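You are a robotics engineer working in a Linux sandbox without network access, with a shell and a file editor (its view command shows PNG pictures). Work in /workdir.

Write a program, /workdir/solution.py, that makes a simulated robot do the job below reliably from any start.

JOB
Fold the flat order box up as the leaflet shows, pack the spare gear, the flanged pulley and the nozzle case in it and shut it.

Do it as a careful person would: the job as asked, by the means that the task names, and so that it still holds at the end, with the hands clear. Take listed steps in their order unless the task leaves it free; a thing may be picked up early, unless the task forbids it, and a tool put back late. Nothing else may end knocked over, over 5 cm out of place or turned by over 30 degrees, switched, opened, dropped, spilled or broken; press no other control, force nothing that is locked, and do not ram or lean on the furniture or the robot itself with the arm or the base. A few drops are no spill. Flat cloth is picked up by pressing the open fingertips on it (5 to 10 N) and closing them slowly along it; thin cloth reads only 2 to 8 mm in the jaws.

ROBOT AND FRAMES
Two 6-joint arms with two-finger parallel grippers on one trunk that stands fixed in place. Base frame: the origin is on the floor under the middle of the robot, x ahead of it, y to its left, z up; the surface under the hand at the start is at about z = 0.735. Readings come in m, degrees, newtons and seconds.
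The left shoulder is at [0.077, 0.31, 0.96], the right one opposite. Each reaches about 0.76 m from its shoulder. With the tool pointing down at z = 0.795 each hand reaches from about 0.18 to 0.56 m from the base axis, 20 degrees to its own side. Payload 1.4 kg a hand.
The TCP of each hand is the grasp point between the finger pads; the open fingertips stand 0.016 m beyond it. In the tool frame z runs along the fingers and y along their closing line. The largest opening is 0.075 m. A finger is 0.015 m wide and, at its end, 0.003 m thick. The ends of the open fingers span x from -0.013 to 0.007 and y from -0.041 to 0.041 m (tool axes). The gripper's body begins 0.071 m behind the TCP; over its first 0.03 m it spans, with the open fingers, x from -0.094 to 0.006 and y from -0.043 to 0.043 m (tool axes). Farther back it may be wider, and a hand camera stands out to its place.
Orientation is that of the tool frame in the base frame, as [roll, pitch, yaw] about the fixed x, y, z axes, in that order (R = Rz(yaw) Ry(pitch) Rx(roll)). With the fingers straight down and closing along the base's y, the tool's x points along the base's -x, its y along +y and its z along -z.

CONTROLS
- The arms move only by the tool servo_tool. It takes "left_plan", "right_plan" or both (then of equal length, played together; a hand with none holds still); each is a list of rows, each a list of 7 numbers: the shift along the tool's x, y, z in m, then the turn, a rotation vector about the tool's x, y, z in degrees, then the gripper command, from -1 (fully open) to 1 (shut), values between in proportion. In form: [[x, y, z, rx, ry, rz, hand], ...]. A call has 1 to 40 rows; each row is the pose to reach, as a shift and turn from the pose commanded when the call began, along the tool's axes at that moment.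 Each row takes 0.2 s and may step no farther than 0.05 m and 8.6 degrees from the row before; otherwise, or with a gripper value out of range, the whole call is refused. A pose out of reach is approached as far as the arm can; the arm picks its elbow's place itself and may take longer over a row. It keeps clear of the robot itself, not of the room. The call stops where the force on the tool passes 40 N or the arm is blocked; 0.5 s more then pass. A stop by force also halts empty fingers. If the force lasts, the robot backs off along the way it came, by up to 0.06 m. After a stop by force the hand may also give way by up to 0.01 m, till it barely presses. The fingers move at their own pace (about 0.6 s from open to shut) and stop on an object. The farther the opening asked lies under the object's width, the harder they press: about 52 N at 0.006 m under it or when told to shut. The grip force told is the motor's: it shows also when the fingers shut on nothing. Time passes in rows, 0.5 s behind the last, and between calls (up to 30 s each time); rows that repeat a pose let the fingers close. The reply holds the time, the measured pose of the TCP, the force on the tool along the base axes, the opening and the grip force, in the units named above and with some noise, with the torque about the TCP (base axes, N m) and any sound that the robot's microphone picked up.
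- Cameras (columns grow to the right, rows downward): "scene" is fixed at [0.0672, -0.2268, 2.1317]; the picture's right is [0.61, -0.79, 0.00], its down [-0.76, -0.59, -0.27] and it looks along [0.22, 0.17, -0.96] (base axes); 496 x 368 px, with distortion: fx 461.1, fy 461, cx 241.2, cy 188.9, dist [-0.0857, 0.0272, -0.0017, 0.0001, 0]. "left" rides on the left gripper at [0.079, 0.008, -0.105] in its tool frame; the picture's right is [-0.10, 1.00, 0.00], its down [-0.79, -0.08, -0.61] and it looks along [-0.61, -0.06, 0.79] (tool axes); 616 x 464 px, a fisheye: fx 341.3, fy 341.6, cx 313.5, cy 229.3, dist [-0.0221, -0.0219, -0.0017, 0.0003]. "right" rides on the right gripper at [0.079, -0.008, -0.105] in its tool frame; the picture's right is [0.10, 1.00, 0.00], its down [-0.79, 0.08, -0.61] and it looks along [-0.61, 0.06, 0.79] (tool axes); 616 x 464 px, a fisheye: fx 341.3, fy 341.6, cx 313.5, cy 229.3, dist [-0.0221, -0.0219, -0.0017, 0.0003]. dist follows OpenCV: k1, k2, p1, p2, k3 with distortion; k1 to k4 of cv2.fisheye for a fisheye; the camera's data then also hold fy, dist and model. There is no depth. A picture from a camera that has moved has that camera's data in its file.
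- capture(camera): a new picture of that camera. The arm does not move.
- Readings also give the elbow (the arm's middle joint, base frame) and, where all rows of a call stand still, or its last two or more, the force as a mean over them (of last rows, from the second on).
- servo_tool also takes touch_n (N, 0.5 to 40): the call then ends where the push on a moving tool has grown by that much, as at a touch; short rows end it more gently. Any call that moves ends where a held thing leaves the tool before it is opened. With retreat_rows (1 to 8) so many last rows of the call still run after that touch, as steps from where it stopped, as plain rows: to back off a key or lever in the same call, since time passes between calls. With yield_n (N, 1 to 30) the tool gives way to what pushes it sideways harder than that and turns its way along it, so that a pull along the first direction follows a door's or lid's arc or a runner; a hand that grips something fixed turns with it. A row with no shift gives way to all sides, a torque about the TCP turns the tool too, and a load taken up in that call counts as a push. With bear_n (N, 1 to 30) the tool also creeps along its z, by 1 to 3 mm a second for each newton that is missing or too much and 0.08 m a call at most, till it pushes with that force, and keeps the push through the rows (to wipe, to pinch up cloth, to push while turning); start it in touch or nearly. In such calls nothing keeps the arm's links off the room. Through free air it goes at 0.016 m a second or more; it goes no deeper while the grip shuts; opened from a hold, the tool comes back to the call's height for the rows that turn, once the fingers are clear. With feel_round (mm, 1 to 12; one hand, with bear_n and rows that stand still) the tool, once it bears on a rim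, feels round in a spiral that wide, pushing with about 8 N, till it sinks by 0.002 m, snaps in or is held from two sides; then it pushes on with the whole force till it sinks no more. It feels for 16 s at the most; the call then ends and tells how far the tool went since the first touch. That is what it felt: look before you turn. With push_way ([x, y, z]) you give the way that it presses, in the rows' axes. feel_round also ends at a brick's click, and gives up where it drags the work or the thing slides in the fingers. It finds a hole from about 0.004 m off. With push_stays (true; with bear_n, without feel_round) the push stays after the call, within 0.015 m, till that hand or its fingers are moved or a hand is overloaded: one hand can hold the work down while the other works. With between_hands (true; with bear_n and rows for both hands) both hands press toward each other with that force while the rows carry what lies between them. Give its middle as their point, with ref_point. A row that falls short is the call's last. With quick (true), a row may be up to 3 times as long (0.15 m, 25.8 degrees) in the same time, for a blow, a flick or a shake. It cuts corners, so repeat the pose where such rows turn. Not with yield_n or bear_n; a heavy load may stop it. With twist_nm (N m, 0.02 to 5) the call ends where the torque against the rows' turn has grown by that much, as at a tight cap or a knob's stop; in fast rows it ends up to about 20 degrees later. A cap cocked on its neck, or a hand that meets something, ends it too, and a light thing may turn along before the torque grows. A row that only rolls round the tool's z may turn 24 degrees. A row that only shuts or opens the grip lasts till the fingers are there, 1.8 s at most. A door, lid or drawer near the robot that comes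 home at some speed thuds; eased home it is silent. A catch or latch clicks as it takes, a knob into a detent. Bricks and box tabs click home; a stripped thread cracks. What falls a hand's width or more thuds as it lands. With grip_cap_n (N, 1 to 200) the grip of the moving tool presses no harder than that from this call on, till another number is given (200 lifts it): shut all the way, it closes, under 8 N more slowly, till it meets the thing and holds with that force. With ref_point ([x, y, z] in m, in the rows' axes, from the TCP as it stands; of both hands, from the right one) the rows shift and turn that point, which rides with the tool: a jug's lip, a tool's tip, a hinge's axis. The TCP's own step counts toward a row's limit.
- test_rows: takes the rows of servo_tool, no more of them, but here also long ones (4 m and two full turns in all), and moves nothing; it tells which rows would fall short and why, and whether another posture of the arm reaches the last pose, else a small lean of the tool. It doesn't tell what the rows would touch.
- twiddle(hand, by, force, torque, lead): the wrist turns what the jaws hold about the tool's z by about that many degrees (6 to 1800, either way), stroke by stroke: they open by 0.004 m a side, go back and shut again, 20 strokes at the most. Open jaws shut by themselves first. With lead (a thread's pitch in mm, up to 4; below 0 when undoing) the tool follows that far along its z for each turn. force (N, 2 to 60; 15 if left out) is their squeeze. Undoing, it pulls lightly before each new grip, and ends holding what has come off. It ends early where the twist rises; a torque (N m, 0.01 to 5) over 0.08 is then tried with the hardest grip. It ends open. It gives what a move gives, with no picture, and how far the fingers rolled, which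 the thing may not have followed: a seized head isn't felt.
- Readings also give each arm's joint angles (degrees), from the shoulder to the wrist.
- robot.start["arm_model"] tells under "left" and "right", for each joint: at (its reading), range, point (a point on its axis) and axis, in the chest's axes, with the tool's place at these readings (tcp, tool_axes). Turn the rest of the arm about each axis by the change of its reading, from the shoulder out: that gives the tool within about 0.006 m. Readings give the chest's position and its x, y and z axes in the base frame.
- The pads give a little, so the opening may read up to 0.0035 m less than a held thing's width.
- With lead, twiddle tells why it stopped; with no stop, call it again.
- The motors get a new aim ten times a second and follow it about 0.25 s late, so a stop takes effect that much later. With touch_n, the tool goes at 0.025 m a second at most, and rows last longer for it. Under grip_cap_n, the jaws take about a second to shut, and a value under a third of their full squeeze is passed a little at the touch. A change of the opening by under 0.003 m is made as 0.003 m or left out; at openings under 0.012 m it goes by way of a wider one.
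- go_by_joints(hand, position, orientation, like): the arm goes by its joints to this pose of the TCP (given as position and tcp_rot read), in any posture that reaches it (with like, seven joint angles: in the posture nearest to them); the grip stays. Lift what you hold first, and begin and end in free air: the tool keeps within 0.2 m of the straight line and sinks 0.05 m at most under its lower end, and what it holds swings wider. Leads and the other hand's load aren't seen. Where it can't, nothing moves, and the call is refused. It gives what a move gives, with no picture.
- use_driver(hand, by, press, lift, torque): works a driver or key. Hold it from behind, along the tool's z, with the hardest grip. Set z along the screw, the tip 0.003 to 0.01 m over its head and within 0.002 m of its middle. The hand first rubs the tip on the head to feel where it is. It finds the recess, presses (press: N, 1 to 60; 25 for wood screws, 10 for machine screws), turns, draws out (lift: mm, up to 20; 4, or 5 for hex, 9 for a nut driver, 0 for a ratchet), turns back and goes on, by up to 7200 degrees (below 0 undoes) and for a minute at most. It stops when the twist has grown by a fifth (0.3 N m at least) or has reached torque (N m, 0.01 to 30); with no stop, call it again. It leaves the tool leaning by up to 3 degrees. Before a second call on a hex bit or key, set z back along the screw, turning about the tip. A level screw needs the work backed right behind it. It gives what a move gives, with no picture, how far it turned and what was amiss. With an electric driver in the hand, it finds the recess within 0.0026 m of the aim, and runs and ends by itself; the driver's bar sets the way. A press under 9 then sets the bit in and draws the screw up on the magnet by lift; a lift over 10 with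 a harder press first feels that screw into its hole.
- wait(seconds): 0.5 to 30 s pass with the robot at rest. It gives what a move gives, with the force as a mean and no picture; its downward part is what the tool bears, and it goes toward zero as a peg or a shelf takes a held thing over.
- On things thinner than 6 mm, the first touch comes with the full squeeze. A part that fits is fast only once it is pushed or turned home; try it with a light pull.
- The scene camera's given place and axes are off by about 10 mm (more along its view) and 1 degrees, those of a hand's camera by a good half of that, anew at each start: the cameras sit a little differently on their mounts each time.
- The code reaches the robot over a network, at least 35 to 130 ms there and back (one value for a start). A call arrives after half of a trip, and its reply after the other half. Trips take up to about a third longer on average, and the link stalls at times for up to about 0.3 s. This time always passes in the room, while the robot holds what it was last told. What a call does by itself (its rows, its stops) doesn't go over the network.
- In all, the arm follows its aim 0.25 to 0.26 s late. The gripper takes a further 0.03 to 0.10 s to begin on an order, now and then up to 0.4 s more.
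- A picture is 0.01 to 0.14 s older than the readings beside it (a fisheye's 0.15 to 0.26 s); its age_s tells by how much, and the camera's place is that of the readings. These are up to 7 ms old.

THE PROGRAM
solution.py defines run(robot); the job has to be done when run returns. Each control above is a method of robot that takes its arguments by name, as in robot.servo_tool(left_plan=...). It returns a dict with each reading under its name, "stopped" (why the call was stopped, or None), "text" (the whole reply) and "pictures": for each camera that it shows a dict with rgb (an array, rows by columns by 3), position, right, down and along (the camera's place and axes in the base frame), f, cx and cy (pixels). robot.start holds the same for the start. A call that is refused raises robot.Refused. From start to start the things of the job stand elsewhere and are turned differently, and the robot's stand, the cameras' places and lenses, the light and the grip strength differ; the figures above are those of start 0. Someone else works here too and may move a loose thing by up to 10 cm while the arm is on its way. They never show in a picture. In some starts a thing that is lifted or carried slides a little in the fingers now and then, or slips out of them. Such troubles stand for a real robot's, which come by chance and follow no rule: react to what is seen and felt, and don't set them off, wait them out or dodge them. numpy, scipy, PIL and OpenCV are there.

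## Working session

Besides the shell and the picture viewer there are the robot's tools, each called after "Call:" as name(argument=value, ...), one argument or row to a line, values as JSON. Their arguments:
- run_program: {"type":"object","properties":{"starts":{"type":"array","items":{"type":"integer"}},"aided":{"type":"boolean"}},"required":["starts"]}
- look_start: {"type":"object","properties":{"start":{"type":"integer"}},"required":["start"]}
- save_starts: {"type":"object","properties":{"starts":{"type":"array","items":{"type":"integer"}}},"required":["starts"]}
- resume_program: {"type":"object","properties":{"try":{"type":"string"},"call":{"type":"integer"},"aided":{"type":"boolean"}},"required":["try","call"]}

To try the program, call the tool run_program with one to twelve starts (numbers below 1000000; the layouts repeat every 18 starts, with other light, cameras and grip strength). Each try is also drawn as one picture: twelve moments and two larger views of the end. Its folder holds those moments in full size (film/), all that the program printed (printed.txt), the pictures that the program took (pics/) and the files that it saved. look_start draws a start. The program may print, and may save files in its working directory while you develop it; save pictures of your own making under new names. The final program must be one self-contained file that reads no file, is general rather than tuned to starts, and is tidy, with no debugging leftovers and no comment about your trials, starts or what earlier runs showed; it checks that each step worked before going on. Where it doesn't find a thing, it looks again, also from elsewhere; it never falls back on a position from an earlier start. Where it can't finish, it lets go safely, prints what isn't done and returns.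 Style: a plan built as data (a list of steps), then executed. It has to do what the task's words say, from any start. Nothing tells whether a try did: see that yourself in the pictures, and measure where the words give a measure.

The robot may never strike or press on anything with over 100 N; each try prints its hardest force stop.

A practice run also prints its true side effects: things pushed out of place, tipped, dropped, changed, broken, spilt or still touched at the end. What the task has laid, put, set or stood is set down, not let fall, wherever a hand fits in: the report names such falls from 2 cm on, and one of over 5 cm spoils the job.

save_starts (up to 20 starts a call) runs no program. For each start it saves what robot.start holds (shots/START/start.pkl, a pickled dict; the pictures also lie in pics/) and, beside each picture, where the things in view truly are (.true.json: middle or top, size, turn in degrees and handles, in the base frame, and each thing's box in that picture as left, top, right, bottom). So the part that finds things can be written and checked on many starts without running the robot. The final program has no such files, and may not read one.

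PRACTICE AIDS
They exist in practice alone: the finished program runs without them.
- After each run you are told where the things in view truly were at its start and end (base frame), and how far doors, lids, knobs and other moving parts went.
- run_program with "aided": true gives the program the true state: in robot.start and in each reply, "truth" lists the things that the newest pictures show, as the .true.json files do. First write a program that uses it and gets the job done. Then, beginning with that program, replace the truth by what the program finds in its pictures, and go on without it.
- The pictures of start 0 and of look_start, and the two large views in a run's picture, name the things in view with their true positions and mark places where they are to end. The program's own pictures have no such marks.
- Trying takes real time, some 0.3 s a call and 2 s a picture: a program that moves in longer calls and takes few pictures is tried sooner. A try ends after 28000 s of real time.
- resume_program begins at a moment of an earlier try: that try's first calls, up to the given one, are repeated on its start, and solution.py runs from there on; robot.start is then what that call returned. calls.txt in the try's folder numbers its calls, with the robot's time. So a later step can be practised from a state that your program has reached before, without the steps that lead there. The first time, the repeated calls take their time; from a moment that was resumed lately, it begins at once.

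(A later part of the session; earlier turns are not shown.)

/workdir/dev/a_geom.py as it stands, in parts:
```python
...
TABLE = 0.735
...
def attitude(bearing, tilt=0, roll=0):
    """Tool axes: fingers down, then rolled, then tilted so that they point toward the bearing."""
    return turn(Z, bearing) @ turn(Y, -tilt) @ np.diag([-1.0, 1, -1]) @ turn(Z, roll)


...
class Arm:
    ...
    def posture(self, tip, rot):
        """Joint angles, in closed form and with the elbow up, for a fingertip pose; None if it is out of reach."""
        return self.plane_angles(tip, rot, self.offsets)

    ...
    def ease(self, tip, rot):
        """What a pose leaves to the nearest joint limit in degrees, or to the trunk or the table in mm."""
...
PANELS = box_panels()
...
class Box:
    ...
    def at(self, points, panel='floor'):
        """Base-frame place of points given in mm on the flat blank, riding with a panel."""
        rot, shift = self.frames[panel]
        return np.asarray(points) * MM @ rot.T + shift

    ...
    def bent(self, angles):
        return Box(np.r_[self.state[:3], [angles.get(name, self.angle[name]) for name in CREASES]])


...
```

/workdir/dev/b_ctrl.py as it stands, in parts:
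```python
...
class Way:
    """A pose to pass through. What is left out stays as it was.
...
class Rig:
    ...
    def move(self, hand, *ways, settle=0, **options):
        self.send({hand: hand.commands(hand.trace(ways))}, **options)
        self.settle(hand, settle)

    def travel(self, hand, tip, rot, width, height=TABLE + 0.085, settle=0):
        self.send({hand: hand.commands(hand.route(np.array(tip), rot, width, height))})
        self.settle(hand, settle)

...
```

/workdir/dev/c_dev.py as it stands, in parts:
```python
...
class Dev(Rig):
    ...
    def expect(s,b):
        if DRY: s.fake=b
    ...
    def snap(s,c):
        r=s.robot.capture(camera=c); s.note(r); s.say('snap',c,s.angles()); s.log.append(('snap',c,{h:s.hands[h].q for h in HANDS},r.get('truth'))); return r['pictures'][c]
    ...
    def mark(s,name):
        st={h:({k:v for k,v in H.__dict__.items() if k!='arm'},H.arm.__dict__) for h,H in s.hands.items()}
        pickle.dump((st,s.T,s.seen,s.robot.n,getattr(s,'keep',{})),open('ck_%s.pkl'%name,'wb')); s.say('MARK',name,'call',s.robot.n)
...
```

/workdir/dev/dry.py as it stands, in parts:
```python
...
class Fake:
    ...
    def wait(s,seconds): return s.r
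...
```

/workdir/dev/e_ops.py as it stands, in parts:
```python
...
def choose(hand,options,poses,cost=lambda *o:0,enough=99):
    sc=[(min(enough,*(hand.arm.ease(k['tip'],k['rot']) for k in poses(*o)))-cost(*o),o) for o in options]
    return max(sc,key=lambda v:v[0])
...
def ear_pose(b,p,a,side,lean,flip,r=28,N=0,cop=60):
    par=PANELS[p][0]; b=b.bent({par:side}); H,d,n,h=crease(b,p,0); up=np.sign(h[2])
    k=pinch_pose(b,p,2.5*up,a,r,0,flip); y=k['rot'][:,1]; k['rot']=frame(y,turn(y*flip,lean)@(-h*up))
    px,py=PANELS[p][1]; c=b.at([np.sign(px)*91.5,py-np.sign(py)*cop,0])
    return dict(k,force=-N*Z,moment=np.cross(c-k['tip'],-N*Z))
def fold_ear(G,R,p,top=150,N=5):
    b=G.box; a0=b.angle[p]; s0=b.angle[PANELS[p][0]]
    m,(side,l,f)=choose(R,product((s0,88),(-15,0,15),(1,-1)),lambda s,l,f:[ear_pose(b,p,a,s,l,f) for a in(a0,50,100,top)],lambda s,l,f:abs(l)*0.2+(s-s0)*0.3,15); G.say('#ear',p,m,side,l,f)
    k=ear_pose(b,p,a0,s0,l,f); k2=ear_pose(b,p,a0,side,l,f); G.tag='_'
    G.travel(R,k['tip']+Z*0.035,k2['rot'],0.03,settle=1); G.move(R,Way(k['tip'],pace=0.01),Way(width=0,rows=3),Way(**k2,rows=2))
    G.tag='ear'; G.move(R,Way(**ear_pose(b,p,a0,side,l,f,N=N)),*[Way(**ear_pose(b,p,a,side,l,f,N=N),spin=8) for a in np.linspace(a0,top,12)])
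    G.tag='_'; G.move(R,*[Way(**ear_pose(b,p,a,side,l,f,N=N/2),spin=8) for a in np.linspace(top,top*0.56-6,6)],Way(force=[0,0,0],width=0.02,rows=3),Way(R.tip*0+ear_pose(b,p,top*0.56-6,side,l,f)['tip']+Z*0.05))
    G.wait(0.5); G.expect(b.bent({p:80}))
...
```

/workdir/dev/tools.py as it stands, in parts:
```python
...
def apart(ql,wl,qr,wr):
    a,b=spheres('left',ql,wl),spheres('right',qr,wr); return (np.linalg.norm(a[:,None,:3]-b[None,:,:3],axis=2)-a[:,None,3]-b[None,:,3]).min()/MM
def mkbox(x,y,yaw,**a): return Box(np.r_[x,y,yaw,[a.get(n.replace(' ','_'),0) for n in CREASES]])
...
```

```bash
cd /workdir; cat dev/b_ctrl.py; cat dev/c_dev.py
```

```text
# ---------------------------------------------------------------- moving

class Trouble(Exception):
    """A step could not be done."""


class Way:
    """A pose to pass through. What is left out stays as it was.

    tip is the point between the fingertips, force what they are to exert, pace the longest step of a row.
    """

    def __init__(self, tip=None, rot=None, width=None, force=None, moment=(0, 0, 0), pace=0.02, spin=6.0, rows=1):
        self.tip, self.rot, self.width = tip, rot, width
        self.force = None if force is None else np.r_[force, moment]
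        self.pace, self.spin, self.rows = pace, spin, rows


class Hand:
    """One arm with its aim, the command that brings it there, and its last readings."""

    def __init__(self, start, name):
        self.name, self.arm = name, Arm(start, name)
        self.q = self.arm.home
        self.sense(start)
        self.width = OPEN
        self.rest(start)

    def sense(self, reply):
        self.q = self.arm.solve(*read_pose(reply, self.name), np.array(reply[self.name + '_joint angles'])[JOINTS])[0]
        self.gap = reply[self.name + '_gripper_width']

    def rest(self, reply):
        """Take the measured pose as the commanded one."""
        self.command, self.sent = read_pose(reply, self.name), self.q
        self.aim, self.drift, self.trim, self.force = self.q, np.zeros(6), np.zeros(6), np.zeros(6)
        self.tip, self.rot = self.arm.true_pose(self.q)

    def pose(self):
        return self.arm.true_pose(self.q, load=self.arm.load(self.q, self.force))

    def push(self):
        """The force that the fingertips exert, as the joints' lag tells it."""
        jac = np.array([self.arm.torque(self.q, axis) for axis in np.eye(6)[:3]]).T
        weight = 1 / (FRICTION * STIFFNESS)
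        extra = (self.sent - self.q) * STIFFNESS - self.arm.torque(self.q, self.force)
        return self.force[:3] + np.linalg.lstsq(jac * weight[:, None], extra * weight, rcond=None)[0]

    def trace(self, ways):
        """Rows of (joint aim, opening, force) along straight lines through the ways."""
        rows, q = [], self.aim
        for way in ways:
            start = self.tip, self.rot, self.width, self.force
            tip, rot, width, force = (old if new is None else np.array(new, float) for old, new in
                                      zip(start, (way.tip, way.rot, way.width, way.force)))
            spin = to_vector(rot @ start[1].T)
            count = int(np.ceil(max(way.rows, np.linalg.norm(tip - start[0]) / way.pace,
                                    np.linalg.norm(spin) / way.spin, np.linalg.norm(force - start[3]) / 3)))
            for part in np.arange(1, count + 1) / count:
                point, effort = start[0] + (tip - start[0]) * part, start[3] + (force - start[3]) * part
                q, miss = self.arm.solve_true(point, from_vector(spin * part) @ start[1], q, effort)
                if miss > 0.002 or np.any(q < self.arm.low) or np.any(q > self.arm.high):
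                    raise Trouble('the %s hand cannot reach %s %s' % (self.name, point.round(3), q.round()))
                rows.append((q, start[2] + (width - start[2]) * part, effort))
            self.tip, self.rot, self.width, self.force = tip, rot, width, force
        return rows

    def sweep(self, tip, rot, width):
        """Rows that take the joints evenly to a pose, for long ways through free air."""
        goal = self.arm.posture(tip, rot)
        if goal is None:
            raise Trouble('the %s hand cannot reach %s' % (self.name, tip.round(3)))
        goal = np.clip(self.arm.solve_true(tip, rot, goal)[0], self.arm.low, self.arm.high)
        count = int(np.ceil(max(1, np.abs((goal - self.aim) / [4, 4, 6, 7, 7, 7]).max())))
        rows = [(self.aim + (goal - self.aim) * part, width, np.zeros(6)) for part in np.arange(1, count + 1) / count]
        self.tip, self.rot, self.width, self.force = tip, rot, width, np.zeros(6)
        return rows

    def route(self, tip, rot, width, height):
        """Rows that rise to a height, cross over and come down to a pose."""
        rows = self.trace([Way(self.tip + Z * max(0, height - self.tip[2]), force=[0, 0, 0], pace=0.03)])
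        start, self.aim = self.aim, rows[-1][0]
        rows += self.sweep(tip + Z * max(0, height - tip[2]), rot, width)
        self.aim = rows[-1][0]
        rows += self.trace([Way(tip, pace=0.02)])
        self.aim = start
        return rows

    def commands(self, rows):
        """Joint commands for rows, leading the aim by what friction and the wanted force take."""
        out = []
        for q, width, force in rows:
            step = q - self.aim
            self.drift = np.clip(self.drift + step / 0.15, -1, 1)
            self.trim = self.trim * np.exp(-np.abs(step).max() / 15)
            self.aim = q
            out.append((q + self.drift * FRICTION + self.trim + self.arm.torque(q, force) / STIFFNESS, width))
        return out

    def correct(self):
        """Lead the joints that have come to rest beside their aim a little farther."""
        miss = self.aim - self.q
        way = np.where(np.abs(miss) > [0.08, 0.1, 0.1, 0.15, 0.15, 0.3], np.sign(miss), 0)
        onward = way * self.drift > 0
        self.trim = self.trim + np.where(onward, 0.8, 0.2) * miss * np.abs(way)
        self.drift = np.where(onward | (way == 0), self.drift, 0.5 * way)


class Rig:
    """Both arms."""

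    def __init__(self, robot):
        self.robot = robot
        self.hands = {name: Hand(robot.start, name) for name in HANDS}
        self.left, self.right = self.hands['left'], self.hands['right']
        self.reply = robot.start

    def take(self, reply):
        self.reply = reply
        for hand in self.hands.values():
            hand.sense(reply)

    def send(self, plans, **options):
        """Play joint commands, {hand: [(joints, opening)]}, in as few calls as the limits allow."""
        length = max(map(len, plans.values()))
        plans = {hand: [(hand.sent, plan[0][1])] + plan + plan[-1:] * (length - len(plan))
                 for hand, plan in plans.items()}
        rows = {hand: [] for hand in plans}
        for k in range(length):
            parts = 1
            for hand, plan in plans.items():
                a, b = hand.arm.chain(plan[k][0]), hand.arm.chain(plan[k + 1][0])
                parts = max(parts, np.linalg.norm(a[0] - b[0]) / 0.045, np.linalg.norm(to_vector(a[1].T @ b[1])) / 8)
            parts = int(np.ceil(parts))
            for hand, plan in plans.items():
                rows[hand] += [(plan[k][0] + (plan[k + 1][0] - plan[k][0]) * part / parts, plan[k + 1][1])
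                               for part in range(1, parts + 1)]
        for first in range(0, max(map(len, rows.values())), 40):
            call = {}
            for hand in rows:
                place, axes = hand.command
                call[hand.name + '_plan'] = plan = []
                for hand.sent, width in rows[hand][first:first + 40]:
                    hand.command = tcp, rot = hand.arm.chain(hand.sent)[:2]
                    grip = np.clip(1 - 2 * width / OPEN, -1, 1)
                    plan.append(np.r_[axes.T @ (tcp - place), to_vector(axes.T @ rot), grip].tolist())
            self.take(self.robot.servo_tool(**call, **options))
            if self.reply['stopped'] or 'short' in self.reply['text']:
                for hand in rows:
                    hand.rest(self.reply)
                raise Trouble('a move was stopped: %s' % (self.reply['stopped'] or 'it fell short'))

    def move(self, hand, *ways, settle=0, **options):
        self.send({hand: hand.commands(hand.trace(ways))}, **options)
        self.settle(hand, settle)

    def travel(self, hand, tip, rot, width, height=TABLE + 0.085, settle=0):
        self.send({hand: hand.commands(hand.route(np.array(tip), rot, width, height))})
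        self.settle(hand, settle)

    def both(self, left, right, **options):
        self.send({hand: hand.commands(hand.trace(ways)) for hand, ways in ((self.left, left), (self.right, right))},
                  **options)

    def settle(self, hand, times, within=0.001):
        for _ in range(times):
            if np.linalg.norm(hand.pose()[0] - hand.tip) < within:
                break
            hand.correct()
            self.send({hand: hand.commands([(hand.aim, hand.width, hand.force)])})


import pickle
np.set_printoptions(precision=1,suppress=True,linewidth=200)
NAMES={'right side':'right side','left side':'left side','front':'front wall','top':'wall top','inner':'inner wall','back':'back wall','lid':'lid','flap':'lid flap','right wing':'right lid wing','left wing':'left lid wing'}
def truth_box(T,old=None):
    n=lambda k:'flat order box '+NAMES.get(k,k)
    ang=[T[n(k)]['now'] if n(k) in T else 0 for k in CREASES]; b=T['flat order box']
    return Box(np.r_[np.array(b['centre'][:2])*1e3,b['yaw'],ang])
I=lambda v:','.join('%d'%round(x) for x in v)
class Dev(Rig):
    def __init__(s,robot,cal=None):
        s.T={}; s.f=open('log.txt','w'); s.log=[]; s.tag=''
        if RESUME:
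            st,s.T,s.seen,n,s.keep=pickle.loads(RESUME); s.robot=robot; robot.n=n; s.reply=robot.start; s.hands={}
            for h in HANDS:
                H=s.hands[h]=Hand.__new__(Hand); H.__dict__.update(st[h][0]); H.arm=Arm.__new__(Arm); H.arm.__dict__.update(st[h][1]); A=H.arm; A.offsets=np.r_[(A.home-A.plane_angles(A.tcp+A.rot@TIP,A.rot,np.zeros(6)))[:5],0]
            s.left,s.right=s.hands['left'],s.hands['right']; return
        Rig.__init__(s,robot); s.note(robot.start); s.keep={}
        if cal:
            for h in HANDS: s.hands[h].arm.errors=np.array(cal[h]); s.hands[h].rest(robot.start)
    def note(s,r):
        t=r.get('truth')
        if t:
            if isinstance(t,dict): t=t.get('things',t)
            s.seen=[x['name'] for x in t]
            for x in t: s.T[x['name']]=x
    def take(s,r): Rig.take(s,r); s.note(r)
    @property
    def box(s): return getattr(s,'fake',None) or truth_box(s.T)
    def expect(s,b):
        if DRY: s.fake=b
    def say(s,*a): print(*a,file=s.f,flush=True)
    def angles(s):
        ab=lambda n:''.join(w[0] for w in n[15:].split()); b=s.T.get('flat order box',{})
        return ' '.join('%s=%.0f'%(ab(n),t['now']) for n,t in s.T.items() if 'now' in t and n in s.seen and abs(t['now'])>0.9)+s.where(b)
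    def where(s,b):
        t=' @%d,%d,%d %d t%d'%(*np.round(np.array(b['centre'])*1e3),b['yaw']%360,b['tilt']); old=getattr(s,'_w',''); s._w=t
        return t if t!=old else ''
    def send(s,plans,**kw):
        try: Rig.send(s,plans,**kw)
        finally:
            b=s.box
            for h in plans:
                t,R=h.pose(); s.tag.startswith('_') or s.say('%s %s'%(s.tag,h.name[0]),I(b.local(t)),'e',I(b.rot.T@(h.tip-t)*1e3),'F',','.join('%.1f'%v for v in b.rot.T@h.push()),'w%.0f'%(h.gap*1e3),s.angles())
                s.log.append((s.tag,h.name,h.aim,h.sent,h.q,h.force))
            odd=[l for l in s.reply['text'].split('\n') if not l.startswith(('left_','right_','chest','time','left joints','right joints','stops so far'))]
            if odd: s.say('   !!',odd)
    def snap(s,c):
        r=s.robot.capture(camera=c); s.note(r); s.say('snap',c,s.angles()); s.log.append(('snap',c,{h:s.hands[h].q for h in HANDS},r.get('truth'))); return r['pictures'][c]
    def wait(s,t=1): s.take(s.robot.wait(seconds=t)); s.say('wait',s.angles())
    def mark(s,name):
        st={h:({k:v for k,v in H.__dict__.items() if k!='arm'},H.arm.__dict__) for h,H in s.hands.items()}
        pickle.dump((st,s.T,s.seen,s.robot.n,getattr(s,'keep',{})),open('ck_%s.pkl'%name,'wb')); s.say('MARK',name,'call',s.robot.n)
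    def done(s): pickle.dump(s.log,open('log.pkl','wb'))
def bearing(hand,p): return heading(p-hand.arm.points[0])
RESUME=None; DRY=False
class Count:
    def __init__(s,r): s.r=r; s.n=0; s.start=r.start; s.Refused=r.Refused
    def __getattr__(s,k):
        def f(**a): s.n+=1; return getattr(s.r,k)(**a)
        return f
def run(robot):
    G=Dev(Count(robot),CAL)
    try: prog(G,G.left,G.right)
    except Trouble as e: G.say('TROUBLE',e); G.snap('scene')
    G.done()
def drag(G,R,target,on=(0,40)):
    G.tag='_drag'; b=G.box; rot=attitude(bearing(R,b.origin),0,0); p=b.at([*on,3])
    G.move(R,Way(p+Z*0.05,rot,0.075),Way(p+Z*0.005,pace=0.01),Way(p,pace=0.003),Way(force=[0,0,-5]))
    for k in range(8):
        d=np.r_[target,0]-G.box.origin; d[2]=0
        if np.linalg.norm(d)<0.006: break
        G.move(R,Way(R.tip+d*min(1,0.06/np.linalg.norm(d)),force=unit(d)*3+[0,0,-9],pace=0.01),Way(force=[0,0,-9]))
    G.move(R,Way(force=[0,0,0]),Way(R.pose()[0]+Z*0.05))
```

```bash
cd /workdir; cat dev/e_ops.py; cat dev/p9.py; cat dev/r.sh dev/m.sh dev/l.sh; cat dev/tools.py; cat dev/env.py
```

```text
def crease(b,p,s=0):
    par,(px,py),(dx,dy),o=PANELS[p]; h=np.array([dy,-dx,0.]); H=np.array([px,py,1.5])+s*h
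    return b.at(H,par),b.way(np.array([dx,dy,0.]),par),b.way(Z,par),b.way(h,par)
def frame(y,z): return np.array([np.cross(y,z),y,z]).T
def pinch_pose(b,p,s,a,r,lean,flip):
    H,d,n,h=crease(b,p,s); R=turn(h,a); d,n=R@d,R@n
    return dict(tip=H+d*r*MM,rot=frame(n*flip,turn(n,lean)@-d))
def pin_pose(b,p,s,lean,flip,back,phi,w,F=0,at=0.0,push=0):
    H,d,n,h=crease(b,p,s); A=H-d*back*MM+n*0.0015; T=turn(h,phi); e,u=T@d,T@n
    return dict(tip=A+e*w/2,rot=frame(e*flip,turn(e,lean)@-u),force=-F*Z-d*push,moment=np.cross(e*w*(at-0.5),-F*Z))
def pin_rock(G,R,p,r,spots=(-45,0,45),N=22,cap=10,top=33,side=4,spin=4,lead=0.005):
    b=G.box; a0=np.radians(b.angle[p]); back=69-r*np.cos(a0)
    m,(s,lean,flip)=choose(R,product(spots,(-15,-8,0,8,15),(1,-1)),lambda *o:[pin_pose(b,p,*o,back,a,0.07) for a in(0,top)],lambda s,l,f:abs(l)*0.4,25); G.say('#pin',p,m,s,lean,flip)
    P=lambda *a,**k:pin_pose(b,p,s,lean,flip,back,*a,**k); d=crease(b,p,s)[1]
    G.tag='_'; k=P(-2.3,0.075); e0=np.arctan2(r*np.sin(a0),back+r*np.cos(a0))
    G.travel(R,k['tip']+Z*(0.012+r*MM*np.sin(a0)),k['rot'],0.075,settle=2)
    G.move(R,Way(k['tip']+Z*0.005,pace=0.006),Way(**k,pace=0.003),Way(**P(-2.3,0.075,5,0.5)),Way(**P(-2.3,0.075,N,0.4)))
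    G.tag='shut'; G.move(R,Way(width=0.05),Way(**P(-2.3,0.068,N,0.4),rows=3),grip_cap_n=cap); w0=R.gap; G.say('grip',G.reply['right_grasp_force'])
    def width(phi):
        e=e0+np.radians(phi); return (back*np.cos(e)+np.sqrt(r**2-(back*np.sin(e))**2))*np.cos(e0)*MM
    G.tag='rock'; G.move(R,*[Way(**P(a,width(a),N,push=side),width=w0+width(a)-width(0)-lead,spin=9) for a in np.linspace(0,top,int(top/spin)+1)]); G.say('grip',G.reply['right_grasp_force'])
    G.tag='rel'; G.move(R,Way(width=0.075,force=[0,0,0]),Way(R.tip+Z*0.045+d*0.005,P(10,0.07)['rot']),grip_cap_n=200)
    G.expect(b.bent({p:22 if a0<0.1 else 32}))
def choose(hand,options,poses,cost=lambda *o:0,enough=99):
    sc=[(min(enough,*(hand.arm.ease(k['tip'],k['rot']) for k in poses(*o)))-cost(*o),o) for o in options]
    return max(sc,key=lambda v:v[0])
from itertools import product
def moved(b,x,y,yaw,t=1): return Box(np.r_[b.state[:3]+t*np.array([x-b.state[0],y-b.state[1],wrap(yaw-b.yaw)]),b.state[3:]])
def enter(G,R,p,s,r,lean,flip,el=None):
    """slide the lower finger under a raised flap along the table and pinch it"""
    b=G.box; a=b.angle[p]; H,d,n,h=crease(b,p,s); el=el or max(a+12,32)
    k=pinch_pose(b,p,s,el,0,lean,flip); rot=k['rot']; up=rot[:,1]*flip; w=0.026
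    edge=H+turn(h,a)@d*r*MM-n*0.0015; hgt=edge[2]-TABLE
    depth=min(0.024,(hgt-0.004)/-rot[2,2]); low=edge+rot[:,2]*depth; t=low+up*w/2
    G.tag='_'; G.move(R,Way(t+d*0.03+Z*0.05,rot,w),Way(t+d*0.03+Z*0.001,pace=0.01),settle=2)
    G.tag='in'; G.move(R,Way(t,pace=0.006),settle=1)
    rr=r-depth*-(rot[:,2]@(turn(h,el)@d))/MM
    G.tag='pinch'; G.move(R,Way(width=0,**pinch_pose(b,p,s,el,rr,lean,flip),rows=3),Way(rows=3))
    return el,rr

def entry(b,p,s,lean,flip,el,r,edge=48):
    k=pinch_pose(b,p,s,el,r,lean,flip); m=np.radians(el-b.angle[p]); w=(20+abs(np.tan(m))*(edge-r))*MM
    t=k['tip']-k['rot'][:,1]*flip*np.sign(m)*((edge*abs(np.sin(m))+7.5)*MM-w/2)
    drop=TABLE+0.003-(t-k['rot'][:,1]*flip*(w/2+0.0025))[2]-0.006*k['rot'][2,0]*-np.sign(k['rot'][2,0])
    t=t+k['rot'][:,2]*max(0,drop)/k['rot'][2,2]
    return dict(tip=t,rot=k['rot'],width=w),dict(tip=t-k['rot'][:,2]*(edge-r+12)*MM,rot=k['rot'],width=w),r+max(0,drop)/-k['rot'][2,2]/MM
def grasp(G,R,p,s,lean,flip,el,r=25,edge=48):
    b=G.box; k,pre,r=entry(b,p,s,lean,flip,el,r,edge)
    G.tag='_'; G.travel(R,settle=2,**pre); G.tag='in'; G.move(R,Way(**k,pace=0.008))
    G.tag='pinch'; G.move(R,Way(width=0.008,rows=2),Way(width=0,**pinch_pose(b,p,s,el,r,lean,flip),rows=2),Way(rows=2)); return r
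def overfold(G,R,p,mid,end,top=158,r=25,spots=(-50,0,50)):
    b=G.box; e=moved(b,*mid); f2=moved(b,*end); a=b.angle[p]
    m,(s,l,f,el)=choose(R,product(spots,(-30,-15,0,15,30),(1,-1),(a+10,a+22)),lambda s,l,f,el:list(entry(b,p,s,l,f,el,r)[:2])+[pinch_pose(e,p,s,a,r,l,f) for a in(90,125,top)]+[pinch_pose(f2,p,s,90,r,l,f)],lambda s,l,f,el:abs(l)*0.1+(el-a)*0.2,20)
    G.say('#over',m,s,l,f,el); r=grasp(G,R,p,s,l,f,el,r); P=lambda b,a,F:dict(pinch_pose(b,p,s,a,r,l,f),force=[0,0,-F])
    G.tag='carry'; G.move(R,*[Way(**P(moved(b,*mid,t),el+(90-el)*t,1),spin=4) for t in np.linspace(0,1,8)])
    for aa in((105,120,130,140),(150,top)):
        G.tag='over%d'%aa[-1]; G.move(R,*[Way(**P(e,a,2)) for a in aa])
    G.say('rot',to_vector(R.rot@R.pose()[1].T))
    G.tag='back'; G.move(R,*[Way(**P(e,a,1)) for a in(140,120,100,85)],*[Way(**P(moved(e,*end,t),85,1),spin=4) for t in np.linspace(0,1,8)],Way(force=[0,0,0]),Way(width=0.03,rows=3)); G.move(R,Way(R.tip+Z*0.06)); G.wait(2); G.expect(f2.bent({p:83}))
def ear_pose(b,p,a,side,lean,flip,r=28,N=0,cop=60):
    par=PANELS[p][0]; b=b.bent({par:side}); H,d,n,h=crease(b,p,0); up=np.sign(h[2])
    k=pinch_pose(b,p,2.5*up,a,r,0,flip); y=k['rot'][:,1]; k['rot']=frame(y,turn(y*flip,lean)@(-h*up))
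    px,py=PANELS[p][1]; c=b.at([np.sign(px)*91.5,py-np.sign(py)*cop,0])
    return dict(k,force=-N*Z,moment=np.cross(c-k['tip'],-N*Z))
def fold_ear(G,R,p,top=150,N=5):
    b=G.box; a0=b.angle[p]; s0=b.angle[PANELS[p][0]]
    m,(side,l,f)=choose(R,product((s0,88),(-15,0,15),(1,-1)),lambda s,l,f:[ear_pose(b,p,a,s,l,f) for a in(a0,50,100,top)],lambda s,l,f:abs(l)*0.2+(s-s0)*0.3,15); G.say('#ear',p,m,side,l,f)
    k=ear_pose(b,p,a0,s0,l,f); k2=ear_pose(b,p,a0,side,l,f); G.tag='_'
    G.travel(R,k['tip']+Z*0.035,k2['rot'],0.03,settle=1); G.move(R,Way(k['tip'],pace=0.01),Way(width=0,rows=3),Way(**k2,rows=2))
    G.tag='ear'; G.move(R,Way(**ear_pose(b,p,a0,side,l,f,N=N)),*[Way(**ear_pose(b,p,a,side,l,f,N=N),spin=8) for a in np.linspace(a0,top,12)])
    G.tag='_'; G.move(R,*[Way(**ear_pose(b,p,a,side,l,f,N=N/2),spin=8) for a in np.linspace(top,top*0.56-6,6)],Way(force=[0,0,0],width=0.02,rows=3),Way(R.tip*0+ear_pose(b,p,top*0.56-6,side,l,f)['tip']+Z*0.05))
    G.wait(0.5); G.expect(b.bent({p:80}))
def carry(G,R,p,end,spots=(-40,0,40)):
    b=G.box; e=moved(b,*end); a=b.angle[p]
    m,(s,l,f,el)=choose(R,product(spots,(-30,-15,0,15,30),(1,-1),(a,a+12)),lambda s,l,f,el:[pinch_pose(c,p,s,el,28,l,f) for c in(b,e)],lambda s,l,f,el:abs(l)*0.1+(el-a)*0.2+abs(s)*0.02,20)
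    G.say('#carry',m,s,l,f,el); r=grasp(G,R,p,s,l,f,el,28); G.tag='carry'
    G.move(R,*[Way(**pinch_pose(moved(b,*end,t),p,s,el,r,l,f),force=[0,0,-1],spin=4) for t in np.linspace(0,1,6)],Way(force=[0,0,0]),Way(width=0.025,rows=3))
    G.tag='_'; G.move(R,Way(R.tip+Z*0.05)); G.expect(e)
def prog(G,L,R):
    G.wait(0.5); carry(G,R,'right side',(405,-155,195)); G.mark('e0')
    for p in('right front ear','left front ear','left back ear','right back ear'): fold_ear(G,R,p)
    G.mark('e'); G.travel(R,[0.42,-0.3,0.93],attitude(30,0,0),0.075); G.snap('right')
# r.sh RUN MARK files... : build solution.py resuming from a checkpoint
cd /workdir/dev; run=$1; mk=$2; shift; shift; sh m.sh "$@"
python3 - <<P
import glob,pickle
f=glob.glob('/workdir/runs/%03d_*/ck_$mk.pkl'%int('$run'))[0]; b=open(f,'rb').read()
open('/workdir/solution.py','a').write('\nRESUME=%r\n'%b); print(f.split('/')[-2],'call',pickle.loads(b)[3])
P
cd /workdir/dev; cat a_geom.py b_ctrl.py c_dev.py cal_3.py e_ops.py "$@" > ../solution.py
cd /workdir/runs; d=$(ls -d ${1:-*}* | tail -1); echo $d; cat $d/log.txt
# offline design helpers
exec(open('/workdir/dev/env.py').read())
from scipy.spatial import ConvexHull
S3=start(3); ARMS={h:Arm(S3,h) for h in HANDS}
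for h in HANDS: ARMS[h].errors=np.array(CAL[h])*0+ERROR_MEAN
def parts(w):
    out={}
    for s in (1,-1):
        out['f%+d'%s]=np.array([(x,s*(w*500+y),-t) for t,x0,x1,th in ((0,-7,5,2.5),(28,-28,7,7),(63,-54,9,20),(79,-60,10,23)) for x in (x0,x1) for y in (0,th)])*MM
    out['body']=np.array([(x,y,-t) for x in (-94,10) for y in (-45,45) for t in (80,120)])*MM
    out['cam']=np.array([(x,y,-t) for x,t in ((10,125),(10,145),(66,108),(96,130),(84,150)) for y in (-24,24)])*MM
    out['wrist']=np.array([(-44+34*np.cos(a),34*np.sin(a),-t) for a in np.arange(8)*np.pi/4 for t in (120,215)])*MM
    return out
_H={}
def hulls(w):
    k=round(w,3)
    if k not in _H: _H[k]={n:(p,ConvexHull(p)) for n,p in parts(k).items()}
    return _H[k]
def panel_pts(name,step=5):
    o=np.array(PANELS[name][3],float); P=[]
    for a,b in zip(o,np.roll(o,-1,0)): P+=list(a+(b-a)*np.linspace(0,1,int(np.linalg.norm(b-a)/2.5)+2)[:,None])
    P+=[(x,y) for x in np.arange(o[:,0].min(),o[:,0].max(),step) for y in np.arange(o[:,1].min(),o[:,1].max(),step) if cv2.pointPolygonTest(o.astype(np.float32),(x,y),False)>0]
    P=np.array(P); return np.r_[np.c_[P,np.zeros(len(P))],np.c_[P,np.full(len(P),3.)]]
PP={n:panel_pts(n) for n in PANELS}
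def clear(b,tip,rot,w,lim=12):
    """mm clearances under lim: {(part,panel):d}"""
    out={}
    for n,(p,h) in hulls(w).items():
        W=p@rot.T+tip; m=W[:,0]>0.27
        if m.any() and (W[m,2].min()-TABLE)/MM<lim: out[n,'table']=(W[m,2].min()-TABLE)/MM
    if b is not None:
      for name in PANELS:
        L=(b.at(PP[name],name)-tip)@rot
        for n,(p,h) in hulls(w).items():
            m=((L>p.min(0)-lim*MM)&(L<p.max(0)+lim*MM)).all(1)
            if m.any():
                d=(L[m]@h.equations[:,:3].T+h.equations[:,3]).max(1).min()/MM
                if d<lim: out[n,name]=d
    return out
def low(tip,rot,w):
    P=parts(w); W=np.concatenate([P['body'],P['cam'],P['wrist'],P['f+1'][8:],P['f-1'][8:]])@rot.T+tip; m=W[:,0]>0.27
    return (W[m,2].min()-TABLE)/MM if m.any() else 99
def ik(h,tip,rot,q=None):
    A=ARMS[h]; W=tip+rot@[-0.044,0,-0.182]-A.points[0]; az=heading(W); Rz=turn(Z,-az); z=Rz@rot[:,2]
    pitch=np.degrees(np.arctan2(z[0],-z[2])); sg=1 if h=='right' else -1; q5=90+np.degrees(np.arcsin(z[1]))*SG5*sg
    r=np.hypot(*W[:2]); p4=np.array([r-0.074*np.sin(np.radians(pitch))-0.02,W[2]-0.041+0.074*np.cos(np.radians(pitch))]); d=np.linalg.norm(p4)
    if d>L1+L2-0.003 or d<0.08: return None
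    a1=np.degrees(np.arctan2(p4[1],p4[0])+np.arccos((L1**2+d*d-L2**2)/(2*L1*d))); el=180-np.degrees(np.arccos((L1**2+L2**2-d*d)/(2*L1*L2)))
    q=np.array([sg*az+O[0],-a1+O[1],el+O[2],(a1-el)-pitch+O[3],q5,0.]); R=A.chain(q)[1].T@rot; q[5]=np.degrees(np.arctan2(R[1,0],R[0,0]))*np.sign(A.axes[5]@A.rot[:,2]); return q
_A=ARMS['right']; _p=_A.points; L1=np.linalg.norm(_p[2]-_p[1]); L2=np.linalg.norm(_p[3]-_p[2]); O=np.zeros(4); SG5=1
_t=_A.tcp+_A.rot@TIP; O=(_A.home-ik('right',_t,_A.rot))[:4]
_q=_A.home+[0,0,0,0,20,0]; _c=_A.chain(_q); SG5=1 if abs(ik('right',_c[0]+_c[1]@TIP,_c[1])[4]-_q[4])<2 else -1
def margin(h,tip,rot):
    q=ik(h,tip,rot)
    if q is None: return -99
    A=ARMS[h]; m=min((q-A.low).min(),(A.high-q).min(),q[2]-30)
    W=tip+rot@[-0.044,0,-0.182]
    return min(m,(W[0]-0.2)/MM/3) if W[2]<0.95 else m
def spheres(h,q,w):
    tcp,rot,p,ax=ARMS[h].chain(q); tip=tcp+rot@TIP; W=tip+rot@[-0.044,0,-0.182]; S=[]
    for a,b,r,n in ((p[1],p[2],.04,6),(p[2],p[3],.04,7),(p[3],W,.038,3),(W,W+(p[4]-W)*1.4,.036,3),(W,tip+rot@[-.044,0,-.11],.036,3)):
        S+=[np.r_[a+(b-a)*t,r] for t in np.linspace(0,1,n)]
    T=[(x,y,-100,24) for x in(-74,-42,-10) for y in(-26,0,26)]+[(78,0,-128,26),(40,0,-130,20)]+[(x,s*(w*500+y),z,r) for s in(1,-1) for x,y,z,r in((-1,1,-5,7),(-8,3,-25,14),(-12,8,-55,18),(-36,8,-62,18))]
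    return np.array(S+[np.r_[tip+rot@(np.array(t[:3])*MM),t[3]*MM] for t in T])
def apart(ql,wl,qr,wr):
    a,b=spheres('left',ql,wl),spheres('right',qr,wr); return (np.linalg.norm(a[:,None,:3]-b[None,:,:3],axis=2)-a[:,None,3]-b[None,:,3]).min()/MM
def mkbox(x,y,yaw,**a): return Box(np.r_[x,y,yaw,[a.get(n.replace(' ','_'),0) for n in CREASES]])
def draw(b,tools,view=(200,30),size=420,span=0.42,centre=None):
    az,el=view; al=np.array([np.cos(np.radians(az))*np.cos(np.radians(el)),np.sin(np.radians(az))*np.cos(np.radians(el)),-np.sin(np.radians(el))]); rt=unit(np.cross(al,Z)); dn=np.cross(al,rt)
    c=b.origin+Z*0.05 if centre is None else centre; zb=np.full((size,size),9.); im=np.full((size,size,3),255,np.uint8); yy,xx=np.mgrid[:size,:size]
    def poly(P,col):
        uv=np.c_[(P-c)@rt,(P-c)@dn]*size/span+size/2; d=(P-c)@al; m=np.zeros((size,size),np.uint8); cv2.fillPoly(m,[np.round(uv).astype(np.int32)],1)
        k=np.linalg.lstsq(np.c_[uv,np.ones(len(uv))],d,rcond=None)[0]; z=np.clip(k[0]*xx+k[1]*yy+k[2],d.min(),d.max()); m=(m>0)&(z<zb); zb[m]=z[m]
        n=unit(np.cross(P[1]-P[0],P[2]-P[0])+1e-12); im[m]=np.array(col)*(0.55+0.45*abs(n@unit(np.array([.3,.5,.8]))))
    poly(np.array([[.285,-.7,TABLE-.001],[.9,-.7,TABLE-.001],[.9,.5,TABLE-.001],[.285,.5,TABLE-.001]]),(235,240,245))
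    for i,(n,p) in enumerate(PANELS.items()): poly(b.at(np.c_[p[3],np.full(len(p[3]),1.5)],n),(70+25*(i%3),150+15*(i%2),205))
    for (tip,rot,w),col in zip(tools,((200,120,120),(120,200,120),(150,150,150))):
        for n,(p,h) in hulls(w).items():
            for s in h.simplices: poly(p[s]@rot.T+tip,col)
    return im

def flap(b,p,s):
    par,(px,py),(dx,dy),o=PANELS[p]; h=np.array([dy,-dx,0.]); H=np.array([px,py,1.5])+s*h
    return b.at(H,par),b.way(np.array([dx,dy,0.]),par),b.way(Z,par),b.way(h,par)
def pinch(b,p,s,a,r,lean,flip):
    H,d,n,h=flap(b,p,s); R=turn(h,a); d,n=R@d,R@n; z=turn(n,lean)@-d; y=n*flip
    return H+d*r*MM,np.array([np.cross(y,z),y,z]).T
def rock(b,p,s,phi,lean,flip):
    H,d,n,h=flap(b,p,s); R=turn(h,phi); e,u=R@d,R@n; z=turn(e,lean)@-u; y=e*flip
    return H-d*.022+e*.035,np.array([np.cross(y,z),y,z]).T
exec(open('/workdir/dev/e_ops.py').read())
def why(h,k):
    A=ARMS[h]; tip,rot=(k['tip'],k['rot']) if isinstance(k,dict) else k; q=A.posture(tip,rot)
    if q is None: return 'far'
    c=np.vstack([tip+BULK[:,:3]@rot.T,A.chain(q)[2][3]]); a,_,u=c.T-np.r_[BULK[:,3],0.04]
    return 'q %s trunk %d table %d'%(I(q),np.maximum(a-TRUNK_FRONT,u-TRUNK_TOP).min()/MM,(u.min()-TABLE)/MM)
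import pickle,glob
for f in ('a_geom.py','b_ctrl.py','c_dev.py','cal_3.py'): exec(open('/workdir/dev/'+f).read())
def start(s): return pickle.load(open('/workdir/shots/%d/start.pkl'%s,'rb'))
def rlog(n): return pickle.load(open(glob.glob('/workdir/runs/%03d_*'%n)[0]+'/log.pkl','rb'))
```

Call:
resume_program(
  try="032_start3",
  call=49,
  aided=true,
)

```text
start 3: the program ran to its end; ended at 192 s after 19 calls; force stops 0; side effects: none; picture: runs/033_start3/film.png
truly, at the start (base frame, m): flat order box middle [0.489, -0.182, 0.736], turned 177.0 degrees; spare gear middle [0.403, 0.12, 0.754], turned -78.0 degrees; flat order box inside top [0.489, -0.184, 0.738], turned 177.0 degrees; flanged pulley middle [0.484, 0.138, 0.754], turned -78.0 degrees; nozzle case middle [0.565, 0.156, 0.754], turned -74.0 degrees; flat order box right side middle [0.373, -0.176, 0.736], turned to 0.0 degrees (shut 90.0, open 0.0); flat order box right front ear middle [0.379, -0.074, 0.736], turned to -0.0 degrees (shut 90.0, open 0.0); flat order box right back ear middle [0.368, -0.276, 0.736], turned to 0.0 degrees (shut 90.0, open 0.0); flat order box front wall middle [0.494, -0.082, 0.736], turned to -0.0 degrees (shut 90.0, open 0.0); flat order box wall top middle [0.496, -0.054, 0.736], turned to -0.0 degrees (shut 90.0, open 0.0); flat order box inner wall middle [0.497, -0.028, 0.736], turned to 0.0 degrees (shut 90.0, open 0.0); flat order box back wall middle [0.483, -0.283, 0.736], turned to -0.0 degrees (shut 90.0, open 0.0); flat order box right lid wing middle [0.373, -0.376, 0.736], turned to 0.0 degrees (shut 90.0, open 0.0); flat order box lid middle [0.478, -0.378, 0.736], turned to 0.0 degrees (shut 90.0, open 0.0); flat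 order box left side middle [0.604, -0.189, 0.736], turned to 0.0 degrees (shut 90.0, open 0.0); flat order box left front ear middle [0.61, -0.087, 0.736], turned to -0.0 degrees (shut 90.0, open 0.0)
truly, at the end (base frame, m): flat order box middle [0.46, -0.194, 0.736], turned -134.0 degrees; spare gear middle [0.403, 0.12, 0.754], turned -78.0 degrees; flat order box inside top [0.461, -0.196, 0.738], turned -134.0 degrees; flanged pulley middle [0.484, 0.138, 0.754], turned -78.0 degrees; nozzle case middle [0.565, 0.156, 0.754], turned -74.0 degrees; flat order box left front ear middle [0.447, -0.074, 0.765], turned to 44.4 degrees (shut 90.0, open 0.0); flat order box left side middle [0.528, -0.125, 0.76], turned to 76.6 degrees (shut 90.0, open 0.0); flat order box front wall middle [0.388, -0.124, 0.737], turned to 0.5 degrees (shut 90.0, open 0.0); flat order box wall top middle [0.368, -0.105, 0.737], turned to 0.0 degrees (shut 90.0, open 0.0); flat order box inner wall middle [0.349, -0.086, 0.737], turned to -0.0 degrees (shut 90.0, open 0.0); flat order box right front ear middle [0.354, -0.188, 0.766], turned to 74.6 degrees (shut 90.0, open 0.0); flat order box left back ear middle [0.601, -0.194, 0.76], turned to -2.5 degrees (shut 90.0, open 0.0); flat order box right side middle [0.393, -0.264, 0.76], turned to 77.3 degrees (shut 90.0, open 0.0); flat order box back wall middle [0.532, -0.265, 0.737], turned to 0.0 degrees (shut 90.0, open 0.0); order board middle [0.479, 0.137, 0.74], turned -78.0 degrees; flat order box right back ear middle [0.462, -0.336, 0.759], turned to -6.8 degrees (shut 90.0, open 0.0)
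truly, parts that move: flat order box right side turns from 90 (shut) to 0 (open) degrees: 0 at the start, 0 to 78.1 on the way, 77.3 at the end; flat order box right front ear turns from 90 (shut) to 0 (open) degrees: -0 at the start, -6.7 to 145 on the way, 74.6 at the end; flat order box right back ear turns from 90 (shut) to 0 (open) degrees: 0 at the start, -6.8 to 0 on the way, -6.8 at the end; flat order box front wall turns from 90 (shut) to 0 (open) degrees: -0 at the start, -0 to 1.1 on the way, 0.5 at the end; flat order box wall top turns from 90 (shut) to 0 (open) degrees: -0 at the start, -0 to -0 on the way, 0 at the end; flat order box inner wall turns from 90 (shut) to 0 (open) degrees: 0 at the start, 0 to 0 on the way, -0 at the end; flat order box back wall turns from 90 (shut) to 0 (open) degrees: -0 at the start, -1.2 to 0.1 on the way, 0 at the end; flat order box right lid wing turns from 90 (shut) to 0 (open) degrees: 0 at the start, 0 to 0 on the way, 0 at the end
```

```bash
cd /workdir; sh dev/l.sh
```

```text
033_start3
wait rs=77 rfe=-7 rbe=-7 ls=76 lfe=-2 lbe=-2 @421,-141,737 181 t0
#carry 20.0 0 0 -1 77.3
in r 98,1,29 e -1,-1,0 F -1.1,0.4,-4.0 w20 rs=77 rfe=-7 rbe=-7 ls=76 lfe=-2 lbe=-2
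pinch r 97,1,28 e 0,-1,1 F -0.3,0.3,-1.6 w2 rs=77 rfe=-7 rbe=-7 ls=76 lfe=-2 lbe=-2
carry r 96,3,29 e 0,0,0 F 0.1,-0.1,0.7 w25 rs=78 rfe=-7 rbe=-7 ls=76 lbe=-2 @402,-153,736 195 t0
MARK e0 call 55
#ear right front ear 13.669420456607906 77.7 0 -1
ear r 80,-49,31 e 1,1,1 F 0.4,0.5,-2.5 w2 rs=78 rfe=145 rbe=-7 ls=76 lfe=-2 lbe=-2 @397,-161,737 190 t0
wait rs=78 rfe=75 rbe=-7 ls=76 lfe=-2 lbe=-2 @395,-162,736 190 t0
#ear left front ear 5.525079863344862 88 0 -1
ear r -69,-65,30 e -12,2,0 F -1.5,0.2,-5.5 w2 rs=77 rfe=75 rbe=-7 ls=85 lfe=107 lbe=-2 @459,-203,736 229 t0
wait rs=77 rfe=75 rbe=-7 ls=77 lfe=44 lbe=-2 @460,-194,736 226 t0
#ear left back ear -99.0 76.6 0 1
TROUBLE the right hand cannot reach [ 0.6 -0.2  0.8]
snap scene rs=77 rfe=75 rbe=-7 ls=77 lfe=44 lbe=-2
```

```bash
cd /workdir; cat > dev/s1.py <<'E'
exec(open('/workdir/dev/tools.py').read())
class H:
    def __init__(s,n): s.arm=ARMS[n]; s.name=n
R,L=H('right'),H('left')
def ep(b,p,a,side,lean,flip):
    k=ear_pose(b,p,a,side,lean,flip); return k
for x,y,yaw in [(405,-155,195),(380,-155,180),(380,-155,195),(360,-155,180),(380,-130,165),(400,-155,180),(380,-170,210),(400,-140,150),(400,-140,135)]:
    b=mkbox(x,y,yaw,right_side=77,left_side=77); out=[]
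    for p in('right front ear','left front ear','left back ear','right back ear'):
        m,o=choose(R,product((77,88,98),(-15,0,15),(1,-1)),lambda s,l,f:[ep(b,p,a,s,l,f) for a in(0,40,80,120,158)],lambda s,l,f:0)
        out.append('%d %s'%(m,o))
    print(x,y,yaw,out)
E
python3 dev/s1.py
```

```text
405 -155 195 ['39 (88, 0, -1)', '15 (88, 0, -1)', '27 (98, 0, 1)', '44 (88, 0, 1)']
380 -155 180 ['27 (88, -15, -1)', '5 (98, -15, -1)', '40 (98, 0, 1)', '29 (88, 15, 1)']
380 -155 195 ['38 (98, 0, -1)', '18 (98, -15, -1)', '28 (98, 0, 1)', '44 (98, 0, 1)']
360 -155 180 ['26 (88, -15, -1)', '4 (98, -15, -1)', '41 (98, 0, 1)', '31 (98, 15, 1)']
380 -130 165 ['4 (88, -15, -1)', '-9 (98, -15, -1)', '31 (98, 15, 1)', '11 (98, 15, 1)']
400 -155 180 ['26 (77, -15, -1)', '3 (88, 0, -1)', '40 (98, 0, 1)', '34 (88, 15, 1)']
380 -170 210 ['11 (98, 0, -1)', '26 (98, -15, -1)', '19 (98, 15, 1)', '40 (98, 0, 1)']
400 -140 150 ['-10 (98, 0, -1)', '-21 (88, 0, -1)', '19 (88, 15, 1)', '-11 (98, 15, 1)']
400 -140 135 ['-25 (98, 0, -1)', '-28 (77, 0, -1)', '11 (77, 15, 1)', '-36 (77, -15, -1)']
```

```bash
cd /workdir; cat >> dev/e_ops.py <<'E'
def hold_pose(b,panel,xy,bearing,tilt):
    return dict(tip=b.at([*xy,3],panel),rot=attitude(b.yaw+bearing,tilt,0))
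def hold(G,H,panel,xy,bearing,tilt,N=9,width=0.075):
    k=hold_pose(G.box,panel,xy,bearing,tilt); G.tag='_'
    G.travel(H,k['tip']+Z*0.012,k['rot'],width,settle=1); G.tag='hold'; G.move(H,Way(k['tip'],pace=0.004),Way(force=[0,0,-N]))
def unhold(G,H,up=0.05):
    G.tag='_'; G.move(H,Way(force=[0,0,0]),Way(H.tip+Z*up))
E
cat > dev/s1.py <<'E'
exec(open('/workdir/dev/tools.py').read())
b=mkbox(400,-155,200,right_side=77,left_side=77)
for p,o in(('right front ear',(90,0,-1)),('left front ear',(90,0,-1)),('left back ear',(95,0,1)),('right back ear',(90,0,1))):
    ks=[ear_pose(b,p,a,*o) for a in(0,40,80,120,158)]; qs=[ARMS['right'].posture(k['tip'],k['rot']) for k in ks]; out=[]
    for x,br,t in product((-50,0,50),(60,90,120),(15,30,45)):
        k=hold_pose(b,'inner',(x,-155),br,t); m=ARMS['left'].ease(k['tip'],k['rot'])
        if m>0: q=ARMS['left'].posture(k['tip'],k['rot']); out.append((round(min(apart(q,.075,r,.01) for r in qs)),round(m),x,br,t))
    print(p,round(min(ARMS['right'].ease(k['tip'],k['rot']) for k in ks)),sorted(out)[::-1][:7])
E
python3 dev/s1.py
```

```text
right front ear 36 [(17, 44, -50, 60, 45), (1, 44, -50, 90, 45), (-13, 44, 0, 60, 45), (-14, 56, -50, 60, 30), (-15, 44, -50, 120, 45), (-17, 66, -50, 90, 30), (-27, 43, 0, 90, 45)]
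left front ear 18 [(10, 23, 50, 90, 45), (8, 50, 50, 90, 30), (4, 4, 50, 120, 30), (-6, 28, 0, 120, 45), (-7, 21, 50, 120, 15), (-8, 67, 50, 90, 15), (-9, 44, 50, 60, 45)]
left back ear 23 [(113, 23, 50, 90, 45), (102, 28, 0, 120, 45), (101, 44, -50, 90, 45), (101, 43, 0, 90, 45), (97, 44, 50, 60, 45), (95, 4, 50, 120, 30), (92, 44, -50, 60, 45)]
right back ear 50 [(134, 44, -50, 60, 45), (122, 44, -50, 90, 45), (110, 44, 0, 60, 45), (106, 44, -50, 120, 45), (103, 43, 0, 90, 45), (102, 56, -50, 60, 30), (94, 23, 50, 90, 45)]
```

```bash
cd /workdir; cat > dev/s1.py <<'E'
exec(open('/workdir/dev/tools.py').read())
for st in((400,-155,200),(385,-155,195),(385,-160,208)):
  b=mkbox(*st,right_side=77,left_side=77)
  for p,o in(('right front ear',(90,0,-1)),('right front ear',(90,-15,-1)),('left front ear',(90,0,-1)),('left front ear',(95,-15,-1))):
    ks=[ear_pose(b,p,a,*o) for a in(0,30,60,90,120,150)]; qs=[ARMS['right'].posture(k['tip'],k['rot']) for k in ks]; out=[]
    for x,br,t in product((-60,60),(30,45,60,75,90,105,120),(30,45,55)):
        k=hold_pose(b,'inner',(x,-160),br,t); m=ARMS['left'].ease(k['tip'],k['rot'])
        if m>10: q=ARMS['left'].posture(k['tip'],k['rot']); out.append((round(min(apart(q,.0,r,.01) for r in qs)),round(m),x,br,t))
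    print(st,p,o,round(min(ARMS['right'].ease(k['tip'],k['rot']) for k in ks)),sorted(out)[::-1][:4])
E
python3 dev/s1.py
```

```text
(400, -155, 200) right front ear (90, 0, -1) 36 [(43, 10, -60, 30, 45), (35, 31, -60, 45, 45), (28, 44, -60, 60, 45), (19, 44, -60, 75, 45)]
(400, -155, 200) right front ear (90, -15, -1) 28 [(0, 44, -60, 75, 45), (0, 44, -60, 60, 45), (0, 31, -60, 45, 45), (-1, 10, -60, 30, 45)]
(400, -155, 200) left front ear (90, 0, -1) 18 [(27, 10, 60, 105, 45), (20, 13, 60, 90, 45), (12, 39, 60, 75, 45), (1, 53, 60, 75, 30)]
(400, -155, 200) left front ear (95, -15, -1) 7 [(53, 10, 60, 105, 45), (45, 13, 60, 90, 45), (38, 39, 60, 75, 45), (27, 18, 60, 105, 30)]
(385, -155, 195) right front ear (90, 0, -1) 32 [(36, 24, -60, 45, 45), (28, 44, -60, 60, 45), (19, 44, -60, 75, 45), (11, 44, -60, 90, 45)]
(385, -155, 195) right front ear (90, -15, -1) 27 [(-2, 44, -60, 75, 45), (-2, 44, -60, 60, 45), (-2, 24, -60, 45, 45), (-7, 44, -60, 90, 45)]
(385, -155, 195) left front ear (90, 0, -1) 14 [(27, 10, 60, 105, 45), (20, 18, 60, 90, 45), (12, 40, 60, 75, 45), (1, 52, 60, 75, 30)]
(385, -155, 195) left front ear (95, -15, -1) 11 [(53, 10, 60, 105, 45), (45, 18, 60, 90, 45), (38, 40, 60, 75, 45), (27, 24, 60, 105, 30)]
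(385, -160, 208) right front ear (90, 0, -1) 4 [(43, 26, -60, 30, 45), (35, 44, -60, 45, 45), (27, 44, -60, 60, 45), (19, 44, -60, 75, 45)]
(385, -160, 208) right front ear (90, -15, -1) -6 [(2, 44, -60, 60, 45), (1, 44, -60, 45, 45), (1, 26, -60, 30, 45), (0, 44, -60, 75, 45)]
(385, -160, 208) left front ear (90, 0, -1) 24 [(12, 12, 60, 75, 45), (6, 22, 60, 60, 45), (2, 39, 60, 60, 30), (1, 30, 60, 75, 30)]
(385, -160, 208) left front ear (95, -15, -1) 16 [(38, 12, 60, 75, 45), (25, 30, 60, 75, 30), (23, 22, 60, 60, 45), (14, 39, 60, 60, 30)]
```

```bash
cd /workdir; python3 - <<'E'
s=open('dev/e_ops.py').read()
a=s.index('def fold_ear'); b=s.index('def carry')
s=s[:a]+'''def fold_ear(G,R,p,side,l,f,top=155):
    b=G.box; a0=b.angle[p]; s0=b.angle[PANELS[p][0]]; P=lambda a,s=side:ear_pose(b,p,a,s,l,f)
    k=P(a0,s0); G.tag='_'
    G.travel(R,k['tip']+Z*0.035,P(a0)['rot'],0.03,height=TABLE+0.075,settle=1); G.move(R,Way(k['tip'],pace=0.01),Way(width=0,rows=3),Way(**P(a0),rows=2))
    G.tag='ear'; G.move(R,*[Way(**P(a),spin=8) for a in np.linspace(a0,top,12)])
    G.tag='_'; G.move(R,*[Way(**P(a),spin=8) for a in np.linspace(top,top*0.56-6,6)],Way(width=0.02,rows=3),Way(P(top*0.56-6)['tip']+Z*0.045))
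    G.wait(0.5); G.expect(b.bent({p:80}))
'''+s[b:]
open('dev/e_ops.py','w').write(s)
E
cat > dev/p9.py <<'E'
def prog(G,L,R):
    G.wait(0.5); hold(G,L,'inner',(-60,-160),50,45,width=0)
    fold_ear(G,R,'right front ear',90,0,-1); fold_ear(G,R,'right back ear',90,0,1); fold_ear(G,R,'left back ear',95,0,1)
    unhold(G,L); hold(G,L,'inner',(60,-160),80,45,width=0); fold_ear(G,R,'left front ear',93,-7,-1); unhold(G,L)
    G.travel(L,[0.3,0.2,0.93],attitude(-20,0,0),0.075)
    G.mark('e'); G.travel(R,[0.42,-0.3,0.93],attitude(30,0,0),0.075); G.snap('right')
E
sh dev/r.sh 33 e0 p9.py; python3 dev/dry.py
```

```text
033_start3 call 55
dry run: calls 30
```

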